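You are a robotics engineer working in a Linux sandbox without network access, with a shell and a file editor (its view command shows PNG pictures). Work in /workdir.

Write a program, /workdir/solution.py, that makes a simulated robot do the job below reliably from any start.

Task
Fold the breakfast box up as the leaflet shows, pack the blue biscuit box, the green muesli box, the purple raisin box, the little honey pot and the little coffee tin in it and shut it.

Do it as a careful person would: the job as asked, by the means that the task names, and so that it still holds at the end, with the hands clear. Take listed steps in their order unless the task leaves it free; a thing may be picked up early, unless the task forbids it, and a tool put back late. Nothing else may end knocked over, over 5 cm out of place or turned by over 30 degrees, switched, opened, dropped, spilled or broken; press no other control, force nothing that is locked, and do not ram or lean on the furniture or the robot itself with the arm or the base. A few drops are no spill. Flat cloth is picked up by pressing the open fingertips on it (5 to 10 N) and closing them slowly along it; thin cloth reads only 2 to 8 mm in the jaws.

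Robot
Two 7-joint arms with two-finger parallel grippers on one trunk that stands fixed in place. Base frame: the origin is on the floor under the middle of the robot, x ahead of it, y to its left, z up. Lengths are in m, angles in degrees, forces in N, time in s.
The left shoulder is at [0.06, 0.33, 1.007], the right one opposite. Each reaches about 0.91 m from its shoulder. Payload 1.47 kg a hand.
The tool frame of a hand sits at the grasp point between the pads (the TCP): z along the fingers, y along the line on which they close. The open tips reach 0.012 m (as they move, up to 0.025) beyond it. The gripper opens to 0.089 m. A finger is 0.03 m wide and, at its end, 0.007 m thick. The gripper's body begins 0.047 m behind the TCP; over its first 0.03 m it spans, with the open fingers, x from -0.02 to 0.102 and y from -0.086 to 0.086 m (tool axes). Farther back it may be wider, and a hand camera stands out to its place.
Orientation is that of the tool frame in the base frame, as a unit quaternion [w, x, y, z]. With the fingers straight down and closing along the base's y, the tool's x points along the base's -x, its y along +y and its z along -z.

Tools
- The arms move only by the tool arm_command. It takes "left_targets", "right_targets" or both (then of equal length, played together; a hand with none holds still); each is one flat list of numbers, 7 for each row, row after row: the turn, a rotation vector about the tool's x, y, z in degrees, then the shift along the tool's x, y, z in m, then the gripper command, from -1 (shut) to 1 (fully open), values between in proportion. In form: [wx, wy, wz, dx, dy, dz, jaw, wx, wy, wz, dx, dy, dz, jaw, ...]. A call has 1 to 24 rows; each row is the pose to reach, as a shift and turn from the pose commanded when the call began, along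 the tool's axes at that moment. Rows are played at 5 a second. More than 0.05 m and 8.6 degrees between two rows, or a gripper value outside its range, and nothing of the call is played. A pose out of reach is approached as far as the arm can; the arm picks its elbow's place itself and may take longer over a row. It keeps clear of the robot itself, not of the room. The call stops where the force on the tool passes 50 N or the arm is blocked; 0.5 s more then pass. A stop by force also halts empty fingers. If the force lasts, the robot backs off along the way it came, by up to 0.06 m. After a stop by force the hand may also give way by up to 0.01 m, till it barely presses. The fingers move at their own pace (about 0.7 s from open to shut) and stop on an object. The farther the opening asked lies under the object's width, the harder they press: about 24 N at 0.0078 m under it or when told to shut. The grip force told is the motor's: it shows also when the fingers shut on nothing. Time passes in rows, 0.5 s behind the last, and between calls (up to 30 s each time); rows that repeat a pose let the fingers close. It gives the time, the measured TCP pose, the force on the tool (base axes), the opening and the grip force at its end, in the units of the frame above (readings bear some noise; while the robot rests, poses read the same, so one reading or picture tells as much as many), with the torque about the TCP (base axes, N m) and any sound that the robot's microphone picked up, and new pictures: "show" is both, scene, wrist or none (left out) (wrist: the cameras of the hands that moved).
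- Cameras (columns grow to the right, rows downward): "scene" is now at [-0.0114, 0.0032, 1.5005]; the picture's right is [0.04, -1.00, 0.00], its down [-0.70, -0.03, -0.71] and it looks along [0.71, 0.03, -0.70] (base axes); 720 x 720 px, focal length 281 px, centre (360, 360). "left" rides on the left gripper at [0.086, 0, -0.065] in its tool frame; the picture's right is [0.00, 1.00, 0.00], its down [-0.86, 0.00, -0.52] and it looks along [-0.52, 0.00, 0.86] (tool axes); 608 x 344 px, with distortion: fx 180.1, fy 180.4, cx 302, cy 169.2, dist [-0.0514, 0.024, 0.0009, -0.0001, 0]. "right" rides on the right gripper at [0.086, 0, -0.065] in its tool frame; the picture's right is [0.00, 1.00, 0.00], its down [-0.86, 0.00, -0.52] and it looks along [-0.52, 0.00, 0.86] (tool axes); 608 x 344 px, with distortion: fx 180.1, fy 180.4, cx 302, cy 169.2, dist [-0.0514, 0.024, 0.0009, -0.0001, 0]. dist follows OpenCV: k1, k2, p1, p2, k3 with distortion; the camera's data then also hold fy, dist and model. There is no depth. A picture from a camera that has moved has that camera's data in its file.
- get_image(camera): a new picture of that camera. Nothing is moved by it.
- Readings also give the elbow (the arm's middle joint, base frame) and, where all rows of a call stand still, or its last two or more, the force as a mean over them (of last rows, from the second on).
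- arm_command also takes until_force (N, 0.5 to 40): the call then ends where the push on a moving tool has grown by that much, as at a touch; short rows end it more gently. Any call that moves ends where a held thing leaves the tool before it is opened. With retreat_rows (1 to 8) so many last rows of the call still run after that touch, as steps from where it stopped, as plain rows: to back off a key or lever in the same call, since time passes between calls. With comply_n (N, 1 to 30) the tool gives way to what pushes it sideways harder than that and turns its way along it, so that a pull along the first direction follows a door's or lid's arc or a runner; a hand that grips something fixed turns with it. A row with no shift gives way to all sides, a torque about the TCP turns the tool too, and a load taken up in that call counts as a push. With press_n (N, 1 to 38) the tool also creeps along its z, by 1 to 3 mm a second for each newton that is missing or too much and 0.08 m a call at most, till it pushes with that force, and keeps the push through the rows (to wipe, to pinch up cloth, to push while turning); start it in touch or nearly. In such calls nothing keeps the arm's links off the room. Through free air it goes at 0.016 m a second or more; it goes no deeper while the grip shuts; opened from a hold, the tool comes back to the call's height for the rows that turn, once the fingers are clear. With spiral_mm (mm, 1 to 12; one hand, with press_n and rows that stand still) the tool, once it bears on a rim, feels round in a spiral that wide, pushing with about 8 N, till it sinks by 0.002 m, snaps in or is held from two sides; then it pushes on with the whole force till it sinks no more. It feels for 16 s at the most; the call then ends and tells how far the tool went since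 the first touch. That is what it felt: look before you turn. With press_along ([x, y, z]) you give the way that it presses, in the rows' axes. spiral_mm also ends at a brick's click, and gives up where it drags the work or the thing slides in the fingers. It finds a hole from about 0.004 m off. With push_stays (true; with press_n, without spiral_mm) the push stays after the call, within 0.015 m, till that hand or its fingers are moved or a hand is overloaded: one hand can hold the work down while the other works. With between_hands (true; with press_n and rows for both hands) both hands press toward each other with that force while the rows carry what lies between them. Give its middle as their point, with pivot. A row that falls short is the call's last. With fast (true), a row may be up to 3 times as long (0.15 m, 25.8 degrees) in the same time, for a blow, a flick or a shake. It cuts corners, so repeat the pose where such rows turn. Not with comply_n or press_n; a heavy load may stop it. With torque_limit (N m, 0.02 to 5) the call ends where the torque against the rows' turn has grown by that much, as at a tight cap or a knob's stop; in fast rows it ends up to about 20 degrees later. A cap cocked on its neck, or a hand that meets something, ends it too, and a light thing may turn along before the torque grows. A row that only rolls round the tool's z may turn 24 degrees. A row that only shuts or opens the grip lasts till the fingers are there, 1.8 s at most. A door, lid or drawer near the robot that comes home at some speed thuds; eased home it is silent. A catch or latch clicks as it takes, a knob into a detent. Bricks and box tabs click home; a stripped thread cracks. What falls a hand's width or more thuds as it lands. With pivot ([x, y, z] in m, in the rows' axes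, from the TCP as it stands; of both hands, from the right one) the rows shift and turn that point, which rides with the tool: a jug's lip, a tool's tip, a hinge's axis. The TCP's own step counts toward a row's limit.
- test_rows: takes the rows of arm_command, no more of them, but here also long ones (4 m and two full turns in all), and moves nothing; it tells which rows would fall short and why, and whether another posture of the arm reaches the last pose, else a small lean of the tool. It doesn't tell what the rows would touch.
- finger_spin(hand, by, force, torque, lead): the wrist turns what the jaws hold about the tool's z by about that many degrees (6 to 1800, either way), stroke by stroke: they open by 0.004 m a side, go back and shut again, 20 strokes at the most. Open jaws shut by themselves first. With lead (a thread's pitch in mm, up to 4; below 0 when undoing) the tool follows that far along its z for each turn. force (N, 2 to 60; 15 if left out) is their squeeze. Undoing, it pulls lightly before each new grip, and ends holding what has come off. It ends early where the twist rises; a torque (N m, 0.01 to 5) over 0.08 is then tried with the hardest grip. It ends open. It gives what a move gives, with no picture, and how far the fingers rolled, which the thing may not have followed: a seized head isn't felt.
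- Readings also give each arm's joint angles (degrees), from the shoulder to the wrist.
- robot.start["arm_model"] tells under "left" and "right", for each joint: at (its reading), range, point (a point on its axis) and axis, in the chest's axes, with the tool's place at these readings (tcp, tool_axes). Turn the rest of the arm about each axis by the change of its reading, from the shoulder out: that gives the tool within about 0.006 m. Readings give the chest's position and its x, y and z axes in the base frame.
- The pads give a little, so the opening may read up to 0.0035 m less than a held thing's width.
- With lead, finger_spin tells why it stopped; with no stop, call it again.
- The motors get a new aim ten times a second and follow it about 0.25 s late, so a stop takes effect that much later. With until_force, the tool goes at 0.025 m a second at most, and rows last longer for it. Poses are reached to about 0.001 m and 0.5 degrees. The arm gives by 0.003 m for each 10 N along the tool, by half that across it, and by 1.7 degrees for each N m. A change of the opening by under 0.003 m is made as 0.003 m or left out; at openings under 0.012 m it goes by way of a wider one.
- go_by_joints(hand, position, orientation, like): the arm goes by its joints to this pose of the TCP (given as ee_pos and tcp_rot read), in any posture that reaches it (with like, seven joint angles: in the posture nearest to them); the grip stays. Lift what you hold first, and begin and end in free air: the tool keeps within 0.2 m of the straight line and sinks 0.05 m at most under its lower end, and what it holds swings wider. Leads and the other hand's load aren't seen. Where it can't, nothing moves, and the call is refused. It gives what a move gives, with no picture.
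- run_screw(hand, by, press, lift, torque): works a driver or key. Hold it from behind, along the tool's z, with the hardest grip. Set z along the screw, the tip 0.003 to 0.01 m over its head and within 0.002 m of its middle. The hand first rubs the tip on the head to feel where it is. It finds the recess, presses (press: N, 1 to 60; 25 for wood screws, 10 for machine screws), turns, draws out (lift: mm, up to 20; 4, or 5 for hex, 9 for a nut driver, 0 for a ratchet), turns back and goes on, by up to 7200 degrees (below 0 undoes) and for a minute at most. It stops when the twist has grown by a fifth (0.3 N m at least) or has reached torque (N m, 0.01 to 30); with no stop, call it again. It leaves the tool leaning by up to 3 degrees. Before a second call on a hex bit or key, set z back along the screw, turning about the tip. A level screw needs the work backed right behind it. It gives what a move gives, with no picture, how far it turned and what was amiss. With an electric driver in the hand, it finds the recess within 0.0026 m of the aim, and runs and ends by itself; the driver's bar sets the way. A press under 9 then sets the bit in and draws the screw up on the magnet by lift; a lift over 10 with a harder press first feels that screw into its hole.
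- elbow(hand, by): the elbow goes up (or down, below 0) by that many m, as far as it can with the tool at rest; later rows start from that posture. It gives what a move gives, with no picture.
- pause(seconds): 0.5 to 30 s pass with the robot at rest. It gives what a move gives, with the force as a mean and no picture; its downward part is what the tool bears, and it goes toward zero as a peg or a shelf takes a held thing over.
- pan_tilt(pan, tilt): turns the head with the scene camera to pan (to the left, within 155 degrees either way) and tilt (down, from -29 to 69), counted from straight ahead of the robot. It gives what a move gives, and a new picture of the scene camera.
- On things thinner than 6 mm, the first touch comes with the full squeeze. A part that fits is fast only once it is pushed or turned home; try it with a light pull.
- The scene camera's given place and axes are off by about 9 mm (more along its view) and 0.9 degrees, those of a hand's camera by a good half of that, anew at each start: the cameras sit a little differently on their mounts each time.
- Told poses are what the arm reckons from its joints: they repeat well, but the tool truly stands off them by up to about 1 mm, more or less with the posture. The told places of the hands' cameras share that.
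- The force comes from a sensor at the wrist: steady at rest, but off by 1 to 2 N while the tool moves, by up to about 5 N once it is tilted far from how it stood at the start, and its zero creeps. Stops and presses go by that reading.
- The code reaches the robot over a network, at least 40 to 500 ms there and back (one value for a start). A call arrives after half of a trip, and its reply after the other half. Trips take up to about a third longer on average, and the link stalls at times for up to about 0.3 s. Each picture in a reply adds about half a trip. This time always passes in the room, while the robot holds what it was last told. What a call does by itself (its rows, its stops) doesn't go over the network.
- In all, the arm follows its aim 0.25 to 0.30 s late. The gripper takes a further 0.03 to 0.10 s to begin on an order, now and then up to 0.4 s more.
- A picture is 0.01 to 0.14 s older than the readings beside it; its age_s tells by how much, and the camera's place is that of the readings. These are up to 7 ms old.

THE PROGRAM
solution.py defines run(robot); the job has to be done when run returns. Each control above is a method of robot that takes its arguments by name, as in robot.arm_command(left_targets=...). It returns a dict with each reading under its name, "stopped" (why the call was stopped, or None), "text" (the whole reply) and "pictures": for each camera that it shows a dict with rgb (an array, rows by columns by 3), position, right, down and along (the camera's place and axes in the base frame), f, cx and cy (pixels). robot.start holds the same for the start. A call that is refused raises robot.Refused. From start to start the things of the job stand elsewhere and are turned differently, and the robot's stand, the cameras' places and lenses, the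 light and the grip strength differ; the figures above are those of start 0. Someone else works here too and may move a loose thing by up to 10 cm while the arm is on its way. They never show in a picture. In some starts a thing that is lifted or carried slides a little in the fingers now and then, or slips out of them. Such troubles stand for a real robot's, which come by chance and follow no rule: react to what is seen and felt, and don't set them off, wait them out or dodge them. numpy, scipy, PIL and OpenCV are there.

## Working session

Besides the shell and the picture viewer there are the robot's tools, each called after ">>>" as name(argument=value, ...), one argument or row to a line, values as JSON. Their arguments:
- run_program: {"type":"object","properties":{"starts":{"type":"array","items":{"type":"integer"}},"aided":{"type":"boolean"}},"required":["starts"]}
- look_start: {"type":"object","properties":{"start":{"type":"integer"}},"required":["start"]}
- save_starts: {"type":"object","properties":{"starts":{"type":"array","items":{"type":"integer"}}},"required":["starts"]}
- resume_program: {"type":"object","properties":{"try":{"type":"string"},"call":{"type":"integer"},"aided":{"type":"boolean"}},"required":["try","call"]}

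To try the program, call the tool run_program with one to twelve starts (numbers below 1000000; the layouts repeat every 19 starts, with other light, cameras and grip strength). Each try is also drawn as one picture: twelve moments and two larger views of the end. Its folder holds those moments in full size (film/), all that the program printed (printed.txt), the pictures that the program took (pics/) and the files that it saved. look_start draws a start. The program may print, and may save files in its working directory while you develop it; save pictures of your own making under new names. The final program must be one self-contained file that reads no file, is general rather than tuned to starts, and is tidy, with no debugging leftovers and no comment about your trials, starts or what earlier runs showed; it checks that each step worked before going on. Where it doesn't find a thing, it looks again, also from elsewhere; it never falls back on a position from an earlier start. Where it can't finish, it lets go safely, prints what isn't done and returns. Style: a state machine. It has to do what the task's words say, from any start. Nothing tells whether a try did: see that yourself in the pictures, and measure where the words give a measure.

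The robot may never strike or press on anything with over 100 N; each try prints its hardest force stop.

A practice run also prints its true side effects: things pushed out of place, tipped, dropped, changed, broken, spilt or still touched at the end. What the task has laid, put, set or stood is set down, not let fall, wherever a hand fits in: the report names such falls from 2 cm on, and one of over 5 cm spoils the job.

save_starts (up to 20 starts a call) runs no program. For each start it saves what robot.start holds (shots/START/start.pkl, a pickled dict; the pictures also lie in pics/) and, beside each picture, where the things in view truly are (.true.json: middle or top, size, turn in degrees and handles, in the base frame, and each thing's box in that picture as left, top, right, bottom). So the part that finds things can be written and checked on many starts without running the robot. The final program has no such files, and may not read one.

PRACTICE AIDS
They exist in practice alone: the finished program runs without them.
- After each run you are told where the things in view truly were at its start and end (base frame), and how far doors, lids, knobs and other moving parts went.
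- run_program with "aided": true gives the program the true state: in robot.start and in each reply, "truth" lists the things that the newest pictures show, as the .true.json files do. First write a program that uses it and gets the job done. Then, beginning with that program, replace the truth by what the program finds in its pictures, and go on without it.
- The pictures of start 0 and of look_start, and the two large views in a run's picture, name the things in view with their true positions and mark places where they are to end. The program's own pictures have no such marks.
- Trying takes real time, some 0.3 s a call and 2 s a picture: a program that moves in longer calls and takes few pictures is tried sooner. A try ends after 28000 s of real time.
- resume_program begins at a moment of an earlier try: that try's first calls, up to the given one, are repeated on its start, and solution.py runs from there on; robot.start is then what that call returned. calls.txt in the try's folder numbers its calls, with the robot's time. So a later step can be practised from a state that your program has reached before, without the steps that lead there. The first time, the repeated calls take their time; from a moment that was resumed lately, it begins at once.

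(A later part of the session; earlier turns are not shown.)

View /workdir/v/a.png

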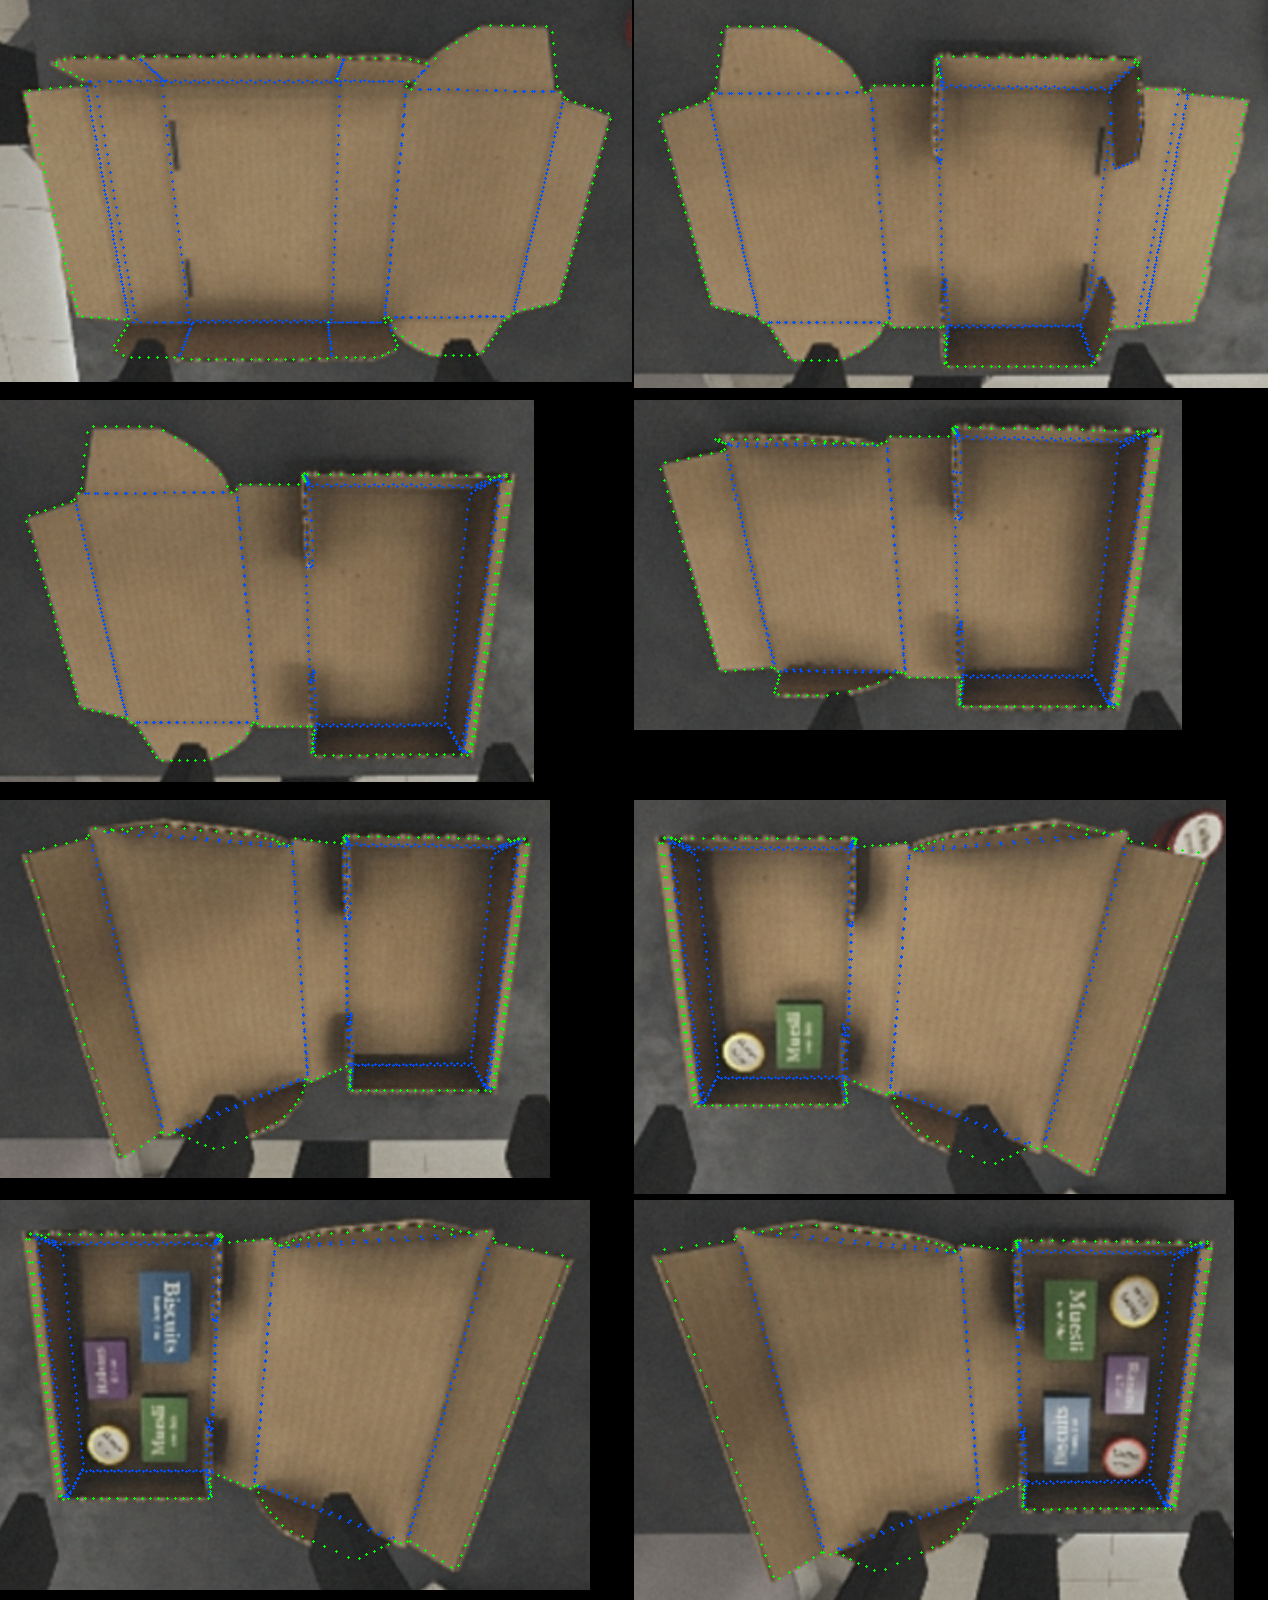

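```bash
cd /workdir && ls && wc -l src/*.py dev/*.py && cat build.sh stub.sh && cat src/a_base.py
```

```text
build.sh
dev
log.txt
pics
runs
shots
solution.py
src
start0
stub.sh
v
   320 src/a_base.py
   383 src/b_vision.py
   355 src/c_plans.py
   370 src/d_job.py
   160 src/e_states.py
    30 dev/base0.py
   122 dev/bot.py
    15 dev/cam.py
    20 dev/fitc.py
    18 dev/geo.py
    47 dev/harness.py
    39 dev/kin.py
     9 dev/lay.py
  1588 dev/main.py
    16 dev/mont.py
   110 dev/prim.py
    51 dev/spy.py
     8 dev/t1.py
    12 dev/t2.py
    15 dev/t3.py
    28 dev/t_cal.py
    15 dev/t_gap.py
    22 dev/t_tab.py
     4 dev/t_x.py
     9 dev/view.py
    28 dev/vw.py
  3794 total
#!/bin/sh
cat /workdir/src/*.py > /workdir/dev/main.py
#!/bin/sh
./build.sh
cat > solution.py <<F
import sys; sys.path.insert(0,'/workdir/dev'); sys.dont_write_bytecode=True
import harness
def run(robot): harness.go(robot,$1)
F
"""Folds the breakfast box, packs the five things into it and shuts it.

Lengths are in m and angles in degrees. The box frame lies on the table under
the middle of the box's base: x runs along the front wall, y toward the lid.
"""
import re
from collections import Counter, namedtuple
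from itertools import islice, product

import cv2
import numpy as np
from scipy.optimize import least_squares
from scipy.spatial.distance import cdist
from scipy.spatial.transform import Rotation


class Trouble(Exception):
    """A step did not come out as it should."""


class Lost(Trouble):
    """The thing in the hand has left the fingers."""


class GiveUp(Trouble):
    """Trying again is of no use."""


# ---------------------------------------------------------------- geometry

UP = np.array([0.0, 0.0, 1.0])


def sind(angle):
    return np.sin(np.radians(angle))


def cosd(angle):
    return np.cos(np.radians(angle))


def wrap(angle, period=360):
    return (angle + period / 2) % period - period / 2


def unit(vector):
    return np.asarray(vector, float) / np.linalg.norm(vector)


def heading(azimuth):
    return np.array([cosd(azimuth), sind(azimuth), 0.0])


def bearing(vector):
    return np.degrees(np.arctan2(vector[1], vector[0]))


def turn(vector):
    """The matrix of a rotation vector in degrees."""
    return Rotation.from_rotvec(np.radians(vector)).as_matrix()


def turn_vector(matrix):
    return np.degrees(Rotation.from_matrix(matrix).as_rotvec())


def attitude(camera, lean=0.0, toward=0.0):
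    """Fingers down, the camera on the side `camera`, the hand leaning `toward`."""
    upright = np.column_stack([heading(camera), heading(camera - 90), -UP])
    return turn(lean * heading(toward + 90)) @ upright


def split_attitude(axes):
    """The camera's side and the rotation vector of the lean."""
    axis = np.cross(UP, -axes[:, 2])
    size = np.linalg.norm(axis)
    lean = axis / max(size, 1e-9) * np.degrees(np.arctan2(size, -axes[2, 2]))
    return bearing(turn(-lean) @ axes[:, 0]), lean


class Frame:
    """Where a thing stands: a point under it and its turn about the vertical."""

    def __init__(self, x, y, z, yaw):
        self.origin = np.array([x, y, z], float)
        self.yaw = float(yaw)
        self.axes = turn(yaw * UP)

    def world(self, points):
        return self.origin + np.asarray(points, float) @ self.axes.T

    def local(self, points):
        return (np.asarray(points, float) - self.origin) @ self.axes

    def moved(self, dx=0.0, dy=0.0, dyaw=0.0, dz=0.0):
        return Frame(*(self.origin + [dx, dy, dz]), self.yaw + dyaw)

    def toward(self, other, share):
        dx, dy, _ = (other.origin - self.origin) * share
        return self.moved(dx, dy, wrap(other.yaw - self.yaw) * share)

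    def pose(self, tip, axes, width=0.0):
        """A hand's pose from its fingertips' middle and attitude in this frame."""
        return pose_at(self.world(tip), self.axes @ axes, width)


# ---------------------------------------------------------------- the arms

OPEN = 0.089
FINGER_HALF_WIDTH = 0.015
FINGER_END = 0.0063
REACH = 0.71
ROLL_RANGE = 160
SIDEWAYS = {'left': 1, 'right': -1}
OTHER = {'left': 'right', 'right': 'left'}

Pose = namedtuple('Pose', 'tcp axes width')


def tip_length(width):
    """How far the fingertips reach beyond the TCP at this opening."""
    return np.sqrt(0.055 ** 2 - (width / 2 - 0.009) ** 2) - 0.0299


def pose_at(tip, axes, width):
    return Pose(tip - axes[:, 2] * tip_length(width), axes, width)


def tip_of(pose):
    return pose.tcp + pose.axes[:, 2] * tip_length(pose.width)


def shifted(pose, shift):
    return pose._replace(tcp=pose.tcp + shift)


def shoulder(hand):
    return np.array([0.06, 0.33 * SIDEWAYS[hand], 1.007])


def stretch(hand, pose):
    """The distance from the shoulder to the wrist."""
    return np.linalg.norm(pose.tcp - 0.265 * pose.axes[:, 2] - shoulder(hand))


def roll(hand, pose):
    """How far the camera is turned from the side that faces away from the shoulder."""
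    wrist = pose.tcp - 0.265 * pose.axes[:, 2]
    return wrap(split_attitude(pose.axes)[0] - bearing(wrist - shoulder(hand)))


def comfort(hand, poses):
    """The room, in m, that these poses leave to the arm's limits; below 0 it can't do them."""
    rolls = np.unwrap([roll(hand, pose) for pose in poses], period=360)
    return min(REACH - max(stretch(hand, pose) for pose in poses),
               0.002 * (ROLL_RANGE - np.abs(rolls).max()))


def rows_through(start, poses, step):
    """Straight pieces from `start` through the poses, cut into rows of `step` at the most."""
    rows, step_turn = [], min(8.0, 700 * step)
    for goal in poses:
        shift, swing = goal.tcp - start.tcp, turn_vector(start.axes.T @ goal.axes)
        count = int(np.ceil(max(1, np.linalg.norm(shift) / step, np.linalg.norm(swing) / step_turn)))
        rows += [Pose(start.tcp + shift * share, start.axes @ turn(swing * share), goal.width)
                 for share in np.linspace(0, 1, count + 1)[1:]]
        start = goal
    return rows


def swing_through(hand, start, goal):
    """Poses from `start` to `goal` that roll the wrist the way its range allows."""
    (side, lean), (goal_side, goal_lean) = split_attitude(start.axes), split_attitude(goal.axes)
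    swing = wrap(goal_side - side)
    swing += 360 * np.round((roll(hand, goal) - roll(hand, start) - swing) / 360)
    tip = tip_of(start._replace(width=goal.width))
    shift = tip_of(goal) - tip
    count = int(1 + max((abs(swing) + np.linalg.norm(goal_lean - lean)) / 7.9, np.linalg.norm(shift) / 0.1))
    return [pose_at(tip + shift * share,
                    turn(lean + (goal_lean - lean) * share) @ attitude(side + swing * share), goal.width)
            for share in np.linspace(0, 1, count + 1)[1:]]


class Arms:
    """Moves the hands through absolute poses and keeps the newest readings."""

    def __init__(self, robot):
        self.robot = robot
        self.readings = dict(robot.start)
        self.aim = {hand: self.measured(hand) for hand in SIDEWAYS}
        self.carrying = None
        self.clicks = 0

    def measured(self, hand):
        w, x, y, z = self.readings[hand + '_tcp_rot']
        return Pose(np.array(self.readings[hand + '_ee_pos']),
                    Rotation.from_quat([x, y, z, w]).as_matrix(), self.width(hand))

    def width(self, hand):
        return min(self.readings[hand + '_grip_width'], OPEN)

    def force(self, hand):
        return np.array(self.readings[hand + '_contact_force'])

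    def note(self, reply):
        self.readings.update(reply)
        self.clicks += sum(line.count('click') for line in reply['text'].splitlines() if line.startswith('heard'))
        return reply

    def pause(self, seconds):
        self.note(self.robot.pause(seconds=seconds))

    def aim_at_measured(self, hand):
        self.aim[hand] = self.measured(hand)._replace(width=self.aim[hand].width)

    def command(self, rows, **options):
        """One call with a list of poses for each hand; gives the reason of a stop."""
        targets = {}
        for hand, poses in rows.items():
            tcp, axes, _ = self.aim[hand]
            targets[hand + '_targets'] = [
                float(value) for pose in poses
                for value in (*turn_vector(axes.T @ pose.axes), *(axes.T @ (pose.tcp - tcp)),
                              np.clip(2 * pose.width / OPEN - 1, -1, 1))]
        reply = self.note(self.robot.arm_command(**targets, show='none', **options))
        for hand, poses in rows.items():
            self.aim[hand] = poses[-1]
        if 'is now the measured' in reply['text']:
            for hand in SIDEWAYS:
                self.aim_at_measured(hand)
        elif reply['stopped']:
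            for hand in rows:
                self.aim_at_measured(hand)
        return reply['stopped']

    def play(self, rows):
        """Plays rows to their end. A card that springs out of the fingers only interrupts them."""
        interruptions = 0
        while any(rows.values()):
            before = dict(self.aim)
            count = min(24, max(map(len, rows.values())))
            part = {hand: (poses + [poses[-1] if poses else before[hand]] * count)[:count]
                    for hand, poses in rows.items()}
            stop = self.command(part)
            if not stop:
                rows = {hand: poses[count:] for hand, poses in rows.items()}
                continue
            if 'left the' in stop and self.carrying:
                raise Lost(f'the {self.carrying} slipped out of the fingers')
            interruptions += 1
            if 'left the' not in stop or interruptions > 8:
                raise Trouble(stop)
            row = re.search(r'row (\d+)', stop)
            done = min(int(row.group(1)), count) - 1 if row else count - 1
            rest = {hand: rows.get(hand, [])[done:] or [part.get(hand, [before[hand]])[-1]] for hand in SIDEWAYS}
            rows = {hand: rows_through(self.aim[hand], poses[:1], 0.04) + poses[1:] for hand, poses in rest.items()}

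    def move(self, hand, poses, step=0.04):
        self.play({hand: rows_through(self.aim[hand], poses, step)})

    def move_both(self, left, right, step=0.01):
        """Both hands in step, through pairs of poses."""
        rows = {'left': [], 'right': []}
        last = dict(self.aim)
        for pair in zip(left, right):
            pieces = {hand: rows_through(last[hand], [goal], step) for hand, goal in zip(rows, pair)}
            count = max(map(len, pieces.values()))
            for hand, piece in pieces.items():
                rows[hand] += piece + piece[-1:] * (count - len(piece))
                last[hand] = piece[-1]
        self.play(rows)

    def route(self, hand, goal, level):
        """Up to fingertip height `level`, across, and down to the goal, with a rest at each corner."""
        start = self.aim[hand]
        above_start, above_goal = (shifted(pose, UP * max(0.0, level - tip_of(pose)[2])) for pose in (start, goal))
        poses = [above_start] * 2 if above_start.tcp[2] > start.tcp[2] + 0.002 else []
        poses += swing_through(hand, above_start, above_goal) + [above_goal]
        return poses + [goal] * 2 if above_goal.tcp[2] > goal.tcp[2] + 0.002 else poses

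    def travel(self, hand, goal, level):
        """Goes through free air, keeps the elbow up and makes sure that the hand has arrived."""
        self.move(hand, self.route(hand, goal, level), 0.045)
        if abs(self.readings[hand + '_joint angles'][2]) > 20:
            self.note(self.robot.elbow(hand=hand, by=0.3))
        for _ in range(2):
            now = self.measured(hand)
            if (np.linalg.norm(now.tcp - goal.tcp) < 0.0018
                    and np.linalg.norm(turn_vector(now.axes.T @ goal.axes)) < 1.2):
                return
            self.aim_at_measured(hand)
            self.move(hand, [goal] * 2)
        if np.linalg.norm(self.measured(hand).tcp - goal.tcp) > 0.003:
            self.aim_at_measured(hand)
            raise Trouble(f'the {hand} hand does not get to its place')

    def feel(self, hand, goal, force):
        """Goes slowly toward the goal; tells whether the hand met something on the way."""
        distance = np.linalg.norm(goal.tcp - self.aim[hand].tcp)
        stop = self.command({hand: rows_through(self.aim[hand], [goal], max(0.004, distance / 23))},
                            until_force=force)
        if stop and 'left the' in stop and self.carrying:
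            raise Lost(f'the {self.carrying} slipped out of the fingers')
        return bool(stop)

    @staticmethod
    def home(hand):
        """A pose beside the robot, out of the head camera's sight of the table."""
        return pose_at(np.array([0.3, 0.42 * SIDEWAYS[hand], 0.96]), attitude(0), OPEN)

    def take_posture(self, hand):
        """Goes home by the joints, with the elbow up."""
        goal = self.home(hand)
        x, y, z, w = Rotation.from_matrix(goal.axes).as_quat()
        self.note(self.robot.go_by_joints(
            hand=hand, position=goal.tcp.tolist(), orientation=[float(w), float(x), float(y), float(z)],
            like=[-20.0, -30.0, 0.0, 140.0, 0.0, 75.0, -20.0]))
        self.aim[hand] = goal._replace(width=self.aim[hand].width)
```

```bash
cd /workdir && cat src/b_vision.py
```

```text
# ---------------------------------------------------------------- the box and the things

CARD = 0.0026
HALF_LENGTH = 0.1015
HALF_DEPTH = 0.0666
EAR_HINGE = 0.0631
SIDE_NAME = {1: 'right', -1: 'left'}


class Panel:
    """A convex piece of the blank. Its outline (mm, lying flat) begins with its crease."""

    def __init__(self, parent, outline):
        self.parent = parent
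        corners = np.column_stack([np.array(outline) / 1000, np.zeros(len(outline))])
        sides = np.roll(corners, -1, axis=0) - corners
        lengths = np.linalg.norm(sides, axis=1)
        self.normals = np.cross(sides / lengths[:, None], UP)
        self.normals *= np.sign(self.normals[0] @ (corners[0] - corners.mean(axis=0)))
        self.offsets = (self.normals * corners).sum(axis=1)
        self.corners = corners
        self.crease_axis = np.cross(UP, self.normals[0])
        counts = np.maximum(1, (lengths / 0.007).astype(int))
        self.side = np.repeat(np.arange(len(corners)), counts)
        shares = np.concatenate([(np.arange(count) + 0.5) / count for count in counts])
        self.rim = corners[self.side] + sides[self.side] * shares[:, None]


def cut_blank():
    def across(*half):
        return [(-half[0][0], half[0][1]), *half, *[(-x, y) for x, y in half[:0:-1]]]

    panels = {
        'base': Panel(None, across((101.5, -66.6), (101.5, 66.6))),
        'front wall': Panel('base', across((101.5, -66.6), (101.5, -116.7))),
        'wall top': Panel('front wall', across((101.5, -116.7), (101.5, -123.6))),
        'inner wall': Panel('wall top', across((99, -123.6), (95.5, -171))),
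        'back wall': Panel('base', across((101.5, 66.6), (101.5, 116.5))),
        'lid': Panel('back wall', across((96.5, 116.5), (96.5, 239.5))),
        'flap': Panel('lid', across((92, 239.5), (81, 281))),
    }
    for sign, side in SIDE_NAME.items():
        for name, parent, outline in (
                ('side', 'base', [(101.5, -63.1), (101.5, 63.1), (152, 63.1), (152, -63.1)]),
                ('front ear', side + ' side', [(104, -63.1), (150, -63.1), (150, -107), (139, -123.5), (104, -123.5)]),
                ('back ear', side + ' side', [(104, 63.1), (150, 63.1), (150, 102), (139, 121), (104, 121)]),
                ('wing', 'lid', [(96.5, 234), (96.5, 122.5), (104, 124), (113, 131), (122, 141),
                                 (130, 153), (139, 169), (139, 218)])):
            panels[f'{side} {name}'] = Panel(parent, [(sign * x, y) for x, y in outline])
    return panels


PANELS = cut_blank()
FLAT = dict.fromkeys(PANELS, 0.0)


def fold_up(angles):
    """For each panel the turn and shift that take it from the flat blank to the box frame."""
    placed = {None: (np.eye(3), UP * CARD / 2)}
    for name, panel in PANELS.items():
        axes, shift = placed[panel.parent]
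        fold = turn(panel.crease_axis * angles[name])
        placed[name] = (axes @ fold, shift + axes @ (panel.corners[0] - fold @ panel.corners[0]))
    del placed[None]
    return placed


def panel_corners(angles):
    return [PANELS[name].corners @ axes.T + shift for name, (axes, shift) in fold_up(angles).items()]


def first_hit(placed, eye, points):
    """The share of the way from the eye to each point at which the first panel is met."""
    first = np.full(len(points), np.inf)
    for name, (axes, shift) in placed.items():
        start, rays = (eye - shift) @ axes, (points - eye) @ axes
        share = -start[2] / np.where(np.abs(rays[:, 2]) < 1e-9, 1e-9, rays[:, 2])
        spots = start + rays * share[:, None]
        inside = (spots @ PANELS[name].normals.T <= PANELS[name].offsets).all(axis=1) & (share > 0)
        first = np.where(inside, np.minimum(first, share), first)
    return first


Rim = namedtuple('Rim', 'points outward outline')


def visible_rim(placed, eye, names, creases=True):
    """Points on the panels' edges that the eye sees, and which of them lie on the box's outline."""
    points, outward = [], []
    for name in names:
        panel, (axes, shift) = PANELS[name], placed[name]
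        chosen = slice(None) if creases else panel.side > 0
        rim, normals = panel.rim[chosen] @ axes.T + shift, panel.normals[panel.side[chosen]] @ axes.T
        across = np.cross(np.cross(axes[:, 2], normals), rim - eye)
        across /= np.linalg.norm(across, axis=1, keepdims=True)
        points.append(rim + axes[:, 2] * CARD / 2 * np.sign((eye - shift) @ axes[:, 2]))
        outward.append(across * np.sign((across * normals).sum(axis=1, keepdims=True)))
    points, outward = np.vstack(points), np.vstack(outward)
    seen = first_hit(placed, eye, points) > 1 - 0.005 / np.linalg.norm(points - eye, axis=1)
    outline = np.isinf(first_hit(placed, eye, points + 0.004 * outward))
    return Rim(points[seen], outward[seen], outline[seen])


Thing = namedtuple('Thing', 'name colour length width height round slot')

THINGS = (
    Thing('blue biscuit box', 'blue', 0.070, 0.040, 0.020, False, (-0.043, 0.026)),
    Thing('green muesli box', 'green', 0.060, 0.040, 0.020, False, (0.047, 0.026)),
    Thing('purple raisin box', 'purple', 0.050, 0.035, 0.018, False, (0.0, -0.024)),
    Thing('little honey pot', 'gold', 0.036, 0.036, 0.020, True, (0.062, -0.024)),
    Thing('little coffee tin', 'red', 0.038, 0.038, 0.020, True, (-0.062, -0.024)),
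)
LABEL_RADIUS = 0.015


# ---------------------------------------------------------------- seeing

def sample(image, pixels):
    pixels = pixels.astype(np.float32)
    return cv2.remap(image, pixels[..., 0], pixels[..., 1], cv2.INTER_LINEAR)


def disc(radius):
    return cv2.getStructuringElement(cv2.MORPH_ELLIPSE, (2 * int(round(radius)) + 1,) * 2)


class Grid:
    """Square cells on a level plane; rows run along x and columns along y."""

    def __init__(self, low, high, cell):
        self.low, self.cell = np.array(low[:2], float), cell
        self.shape = tuple(np.round((np.array(high[:2]) - self.low) / cell).astype(int) + 1)

    def points(self, z):
        cells = np.moveaxis(np.indices(self.shape), 0, -1)
        return np.concatenate([self.low + cells * self.cell, np.full((*self.shape, 1), z)], axis=-1)

    def index(self, points):
        return (np.asarray(points)[..., :2] - self.low) / self.cell

    def look_up(self, image, points):
        cells = np.clip(np.round(self.index(points)).astype(int), 0, np.array(self.shape) - 1)
        return image[cells[..., 0], cells[..., 1]]

    def paint(self, polygons):
        image = np.zeros(self.shape, np.uint8)
        for polygon in polygons:
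            cv2.fillConvexPoly(image, np.round(self.index(polygon)[:, ::-1] * 16).astype(np.int32), 1, shift=4)
        return image


class View:
    """A picture, balanced so that the table is grey, with the camera that took it.

    `mounts` tells for each camera how it sits off its told place: a turn and a shift in its own axes.
    """

    def __init__(self, camera, picture, mounts):
        self.camera, self.mounts = camera, mounts
        self.position = np.array(picture['position'], float)
        self.axes = np.column_stack([picture[key] for key in ('right', 'down', 'along')])
        self.focal = np.array([picture['f'], picture.get('fy', picture['f'])])
        self.centre = np.array([picture['cx'], picture['cy']])
        self.distortion = picture.get('dist', (0, 0, 0, 0, 0))
        rgb = picture['rgb'].astype(np.float32)
        self.size = np.array([rgb.shape[1], rgb.shape[0] if camera == 'scene' else 0.59 * rgb.shape[0]])
        coarse = cv2.blur(rgb, (5, 5))[:int(self.size[1]):4, ::4].reshape(-1, 3)
        level = coarse.mean(axis=1)
        grey = np.ptp(coarse, axis=1) < 0.3 * level
        grey &= level <= np.percentile(level[grey] if grey.any() else level, 15 if camera == 'scene' else 50)
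        tone = np.median(coarse[grey], axis=0) if grey.any() else np.ones(3, np.float32)
        self.tone = tone.mean()
        self.rgb = rgb * (self.tone / np.maximum(tone, 1))
        self.warmth = self.rgb[..., 0] - self.rgb[..., 2]

    def eye(self):
        return self.position + self.axes @ self.mounts[self.camera][3:]

    def project(self, points, mount=None):
        mount = self.mounts[self.camera] if mount is None else mount
        seen = (points - self.position - self.axes @ mount[3:]) @ self.axes @ turn(mount[:3])
        depth = np.maximum(seen[..., 2], 0.3 * np.linalg.norm(seen, axis=-1))
        x, y = seen[..., 0] / depth, seen[..., 1] / depth
        k1, k2, p1, p2, k3 = self.distortion
        r = x * x + y * y
        gain = 1 + r * (k1 + r * (k2 + r * k3))
        bent = np.stack([x * gain + 2 * p1 * x * y + p2 * (r + 2 * x * x),
                         y * gain + p1 * (r + 2 * y * y) + 2 * p2 * x * y], axis=-1)
        return self.centre + self.focal * bent

    def shows(self, pixels, margin=0):
        return ((pixels > margin) & (pixels < self.size - 1 - margin)).all(axis=-1)

    def from_above(self, grid, z):
        """The picture as a map of the plane at height z, black where it shows nothing."""
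        pixels = self.project(grid.points(z))
        return sample(self.rgb, pixels) * self.shows(pixels)[..., None]

    def cross_sections(self, box, rim, image, offsets):
        """The image along lines across the edge at each rim point, with these lines."""
        pixels = self.project(box.world(rim.points))
        normals = self.project(box.world(rim.points + 0.001 * rim.outward)) - pixels
        scale = np.linalg.norm(normals, axis=1)
        normals /= scale[:, None]
        lines = pixels[:, None] + offsets[None, :, None] * normals[:, None]
        along = normals[:, None, ::-1] * [1, -1]
        profiles = np.mean([sample(image, lines + step * along) for step in (-1.5, 0, 1.5)], axis=0)
        return profiles, pixels, normals, scale


def is_card(rgb):
    red, green, blue = np.moveaxis(cv2.blur(rgb, (3, 3)), -1, 0)
    return (red - blue > 0.13 * (red + blue) + 2) & (green > 0.55 * red) & (green > blue) & (green < red)


def search_box(view, grid, table, angles, guess=None):
    """The box's frame, to about a cell and two degrees, from anywhere in the view."""
    card = is_card(view.from_above(grid, table)).astype(np.float32)
    window = Grid((-0.35, -0.35), (0.35, 0.35), grid.cell)
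    eye = view.eye() - (guess.origin if guess else [0.55, 0, table])
    corners = panel_corners(angles)
    best = (-np.inf, None)
    for yaw in np.arange(-180, 180, 3):
        turned = [points @ turn(yaw * UP).T for points in corners]
        shape = window.paint([eye + (p - eye) * eye[2] / (eye[2] - p[:, 2:]) for p in turned])
        pattern = 2 * shape.astype(np.float32) - cv2.dilate(shape, disc(0.025 / grid.cell))
        match = cv2.filter2D(card, -1, pattern, borderType=cv2.BORDER_CONSTANT) / shape.sum()
        cell = np.unravel_index(match.argmax(), match.shape)
        if match[cell] > best[0]:
            best = (match[cell], Frame(*(grid.low + np.array(cell) * grid.cell), table, yaw))
    return best[1] if best[0] > 0.5 else None


def find_outline(view, box, angles, span):
    """Where the picture shows the box's outline, within `span` of where it is expected."""
    placed = fold_up(angles)
    rim = visible_rim(placed, box.local(view.eye()), placed)
    keep = rim.outline & view.shows(view.project(box.world(rim.points)), 5)
    rim = Rim(*(part[keep] for part in rim))
    if len(rim.points) < 10:
        return None
    offsets = np.arange(-24, 24.1, 0.5)
    profiles, pixels, normals, scale = view.cross_sections(box, rim, view.warmth, offsets)
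    smooth = cv2.GaussianBlur(profiles, (0, 0), sigmaX=1.6, sigmaY=0.01)
    drop = -np.gradient(smooth, axis=1)
    near = np.abs(offsets) <= np.clip(span * 1000 * scale, 2, 22)[:, None]
    peak = np.where(near, drop, -np.inf).argmax(axis=1)
    before, top, after = (drop[np.arange(len(peak)), peak + k] for k in (-1, 0, 1))
    found = (top > 0.25 * np.percentile(top, 80)) & (top > 1.2) & (top >= np.maximum(before, after))
    fraction = (before - after) / np.minimum(2 * (before - 2 * top + after), -1e-6)
    pixels = pixels + normals * (offsets[peak] + 0.5 * fraction)[:, None]
    weight = np.where(rim.points[:, 2] < 1.1 * CARD, 1.0, 0.5)
    return rim.points[found], pixels[found], normals[found] * weight[found, None], len(found)


MOUNT_DOUBT = {'scene': (0.9, 0.009), 'left': (0.5, 0.005), 'right': (0.5, 0.005)}


def fit_box(views, box, angles, cameras=(), spans=(0.012, 0.005, 0.003)):
    """Lays the model's outline on the pictures; also corrects the mounts of `cameras`.

    Gives the box's frame and the share of the outline that is borne out.
    """
    mounts = views[0].mounts
    doubt = np.concatenate([[0.03, 0.03, 10]] + [np.repeat(MOUNT_DOUBT[camera], 3) for camera in cameras])
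    share = 0.0
    for span in spans:
        edges = [(view, *found) for view in views if (found := find_outline(view, box, angles, span))]
        if not edges:
            return box, 0.0

        def unpack(values):
            values = values * doubt
            return box.moved(*values[:3]), {**mounts, **dict(zip(cameras, values[3:].reshape(-1, 6)))}

        def misses(values):
            frame, trial = unpack(values)
            return np.concatenate([((view.project(frame.world(points), trial[view.camera]) - pixels) * normals).sum(1)
                                   for view, points, pixels, normals, _ in edges])

        start = np.concatenate([np.zeros(3)] + [mounts[camera] for camera in cameras]) / doubt
        values = least_squares(lambda v: np.concatenate([misses(v), 0.7 * v]), start,
                               loss='cauchy', f_scale=150 * span).x
        share = (np.abs(misses(values)) < 1.2).sum() / sum(edge[-1] for edge in edges)
        box, corrected = unpack(values)
        mounts.update(corrected)
    return box, share


def family(name):
    """A panel and all that hangs on it."""
    return [name] + [member for child, panel in PANELS.items() if panel.parent == name for member in family(child)]


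def fit_angle(view, box, angles, name, low, high):
    """The angle of a crease at which the model agrees best with the picture."""
    return angles[name]


class Table:
    """The table's height and front edge, where it is bare, and how far each spot is from anything tall."""

    grid = Grid((0.2, -0.8), (1.1, 0.8), 0.004)
    THICKNESS = 0.03

    def __init__(self, view, height):
        self.height = height
        points, rgb = self.grid.points(height), view.from_above(self.grid, height)
        red, _, blue = np.moveaxis(rgb, -1, 0)
        middle = np.abs(points[0, :, 1]) < 0.45
        warmth = np.percentile(((red - blue) / (red + blue + 1))[:, middle], 30, axis=1)
        fall = np.convolve(warmth, [-1] * 5 + [1] * 5, 'valid')[:int(0.35 / self.grid.cell)]
        floor_ends = self.grid.low[0] + (fall.argmax() + 4.5) * self.grid.cell
        self.front = floor_ends + (floor_ends - view.eye()[0]) * self.THICKNESS / (view.eye()[2] - height)
        on_top = points[..., 0] > self.front
        tone = np.percentile(blue[on_top & middle], 35)
        self.bare = on_top & (blue < 1.7 * tone)
        white = ((blue > 2.0 * tone) & on_top & ~is_card(rgb)).astype(np.uint8)
        low = np.ones(self.grid.shape, np.uint8)
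        for outline in cv2.findContours(white, cv2.RETR_EXTERNAL, cv2.CHAIN_APPROX_SIMPLE)[0]:
            if cv2.contourArea(outline) * self.grid.cell ** 2 > 0.015:
                cv2.fillConvexPoly(low, cv2.convexHull(outline), 0)
        self.free = cv2.distanceTransform(low, cv2.DIST_L2, 5) * self.grid.cell

    def clearance(self, balls):
        """How far the balls keep from the leaflet and the walls."""
        return (self.grid.look_up(self.free, balls) - balls[:, 3]).min()


def colour_signal(rgb, thing, cell):
    """An image in which the thing's top stands out: a box by its colour, a pot or tin by its white label."""
    red, green, blue = np.moveaxis(rgb, -1, 0)
    if thing.round:
        white = np.minimum(np.maximum(2 * blue - red, 0), np.minimum(red, green))
        label = cv2.morphologyEx(white, cv2.MORPH_CLOSE, disc(0.003 / cell))
        return cv2.morphologyEx(label, cv2.MORPH_TOPHAT, disc(0.022 / cell))
    signal = {'blue': blue - np.maximum(red, green), 'green': green - np.maximum(red, blue),
              'purple': np.minimum(red, blue) - green}[thing.colour]
    return cv2.morphologyEx(cv2.blur(np.maximum(signal, 0), (3, 3)), cv2.MORPH_CLOSE, disc(0.012 / cell))


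def top_pattern(thing, yaw, cell, ring):
    """Weights that take the mean over the thing's top less the mean over a ring around it."""
    half = int((np.hypot(thing.length, thing.width) / 2 + ring + 0.001) / cell)
    x, y = (np.indices((2 * half + 1,) * 2) - half) * cell
    if thing.round:
        beyond = np.hypot(x, y) - LABEL_RADIUS
    else:
        beyond = np.maximum(np.abs(x * cosd(yaw) + y * sind(yaw)) - thing.length / 2,
                            np.abs(y * cosd(yaw) - x * sind(yaw)) - thing.width / 2)
    top = np.clip(0.5 - beyond / cell, 0, 1)
    around = np.clip(0.5 - (beyond - ring) / cell, 0, 1) - top
    return (top / top.sum() - around / around.sum()).astype(np.float32)


def find_thing(view, thing, grid, floor, allowed=True):
    """The frame of a thing that lies on the level `floor`, or None."""
    rgb = view.from_above(grid, floor + thing.height)
    signal = colour_signal(rgb, thing, grid.cell) / view.tone
    allowed = allowed & cv2.erode(rgb.any(axis=-1).astype(np.uint8), disc((thing.length / 2 + 0.004) / grid.cell),
                                  borderValue=0).astype(bool)
    if thing.round:
        red, green, blue = np.moveaxis(cv2.blur(rgb, (3, 3)), -1, 0)
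        redness = cv2.dilate(np.minimum(red - 2 * green + blue, red - blue), disc(0.026 / grid.cell)) / view.tone
        allowed = allowed & ((redness > 0.25) == (thing.colour == 'red'))

    def best_of(yaws, ring):
        matches = [cv2.filter2D(signal, -1, top_pattern(thing, yaw, grid.cell, ring)) * allowed for yaw in yaws]
        which, *cell = np.unravel_index(np.argmax(matches), (len(yaws), *grid.shape))
        return yaws[which], tuple(cell), matches[which][tuple(cell)]

    yaw, cell, contrast = best_of([0], 0.005) if thing.round else best_of(np.arange(0, 180, 12), 0.02)
    if DEBUG: DEBUG.append((contrast, redness[cell] if thing.round else 0))
    if contrast < (0.85 if thing.round else 0.14):
        return None
    if not thing.round:
        allowed = allowed & (np.linalg.norm(np.moveaxis(np.indices(grid.shape), 0, -1) - cell, axis=-1)
                             < 0.008 / grid.cell)
        yaw, cell, _ = best_of(yaw + np.arange(-10, 10.1, 1), 0.005)
    return Frame(*(grid.low + np.array(cell) * grid.cell), floor, yaw)
DEBUG=[]
```

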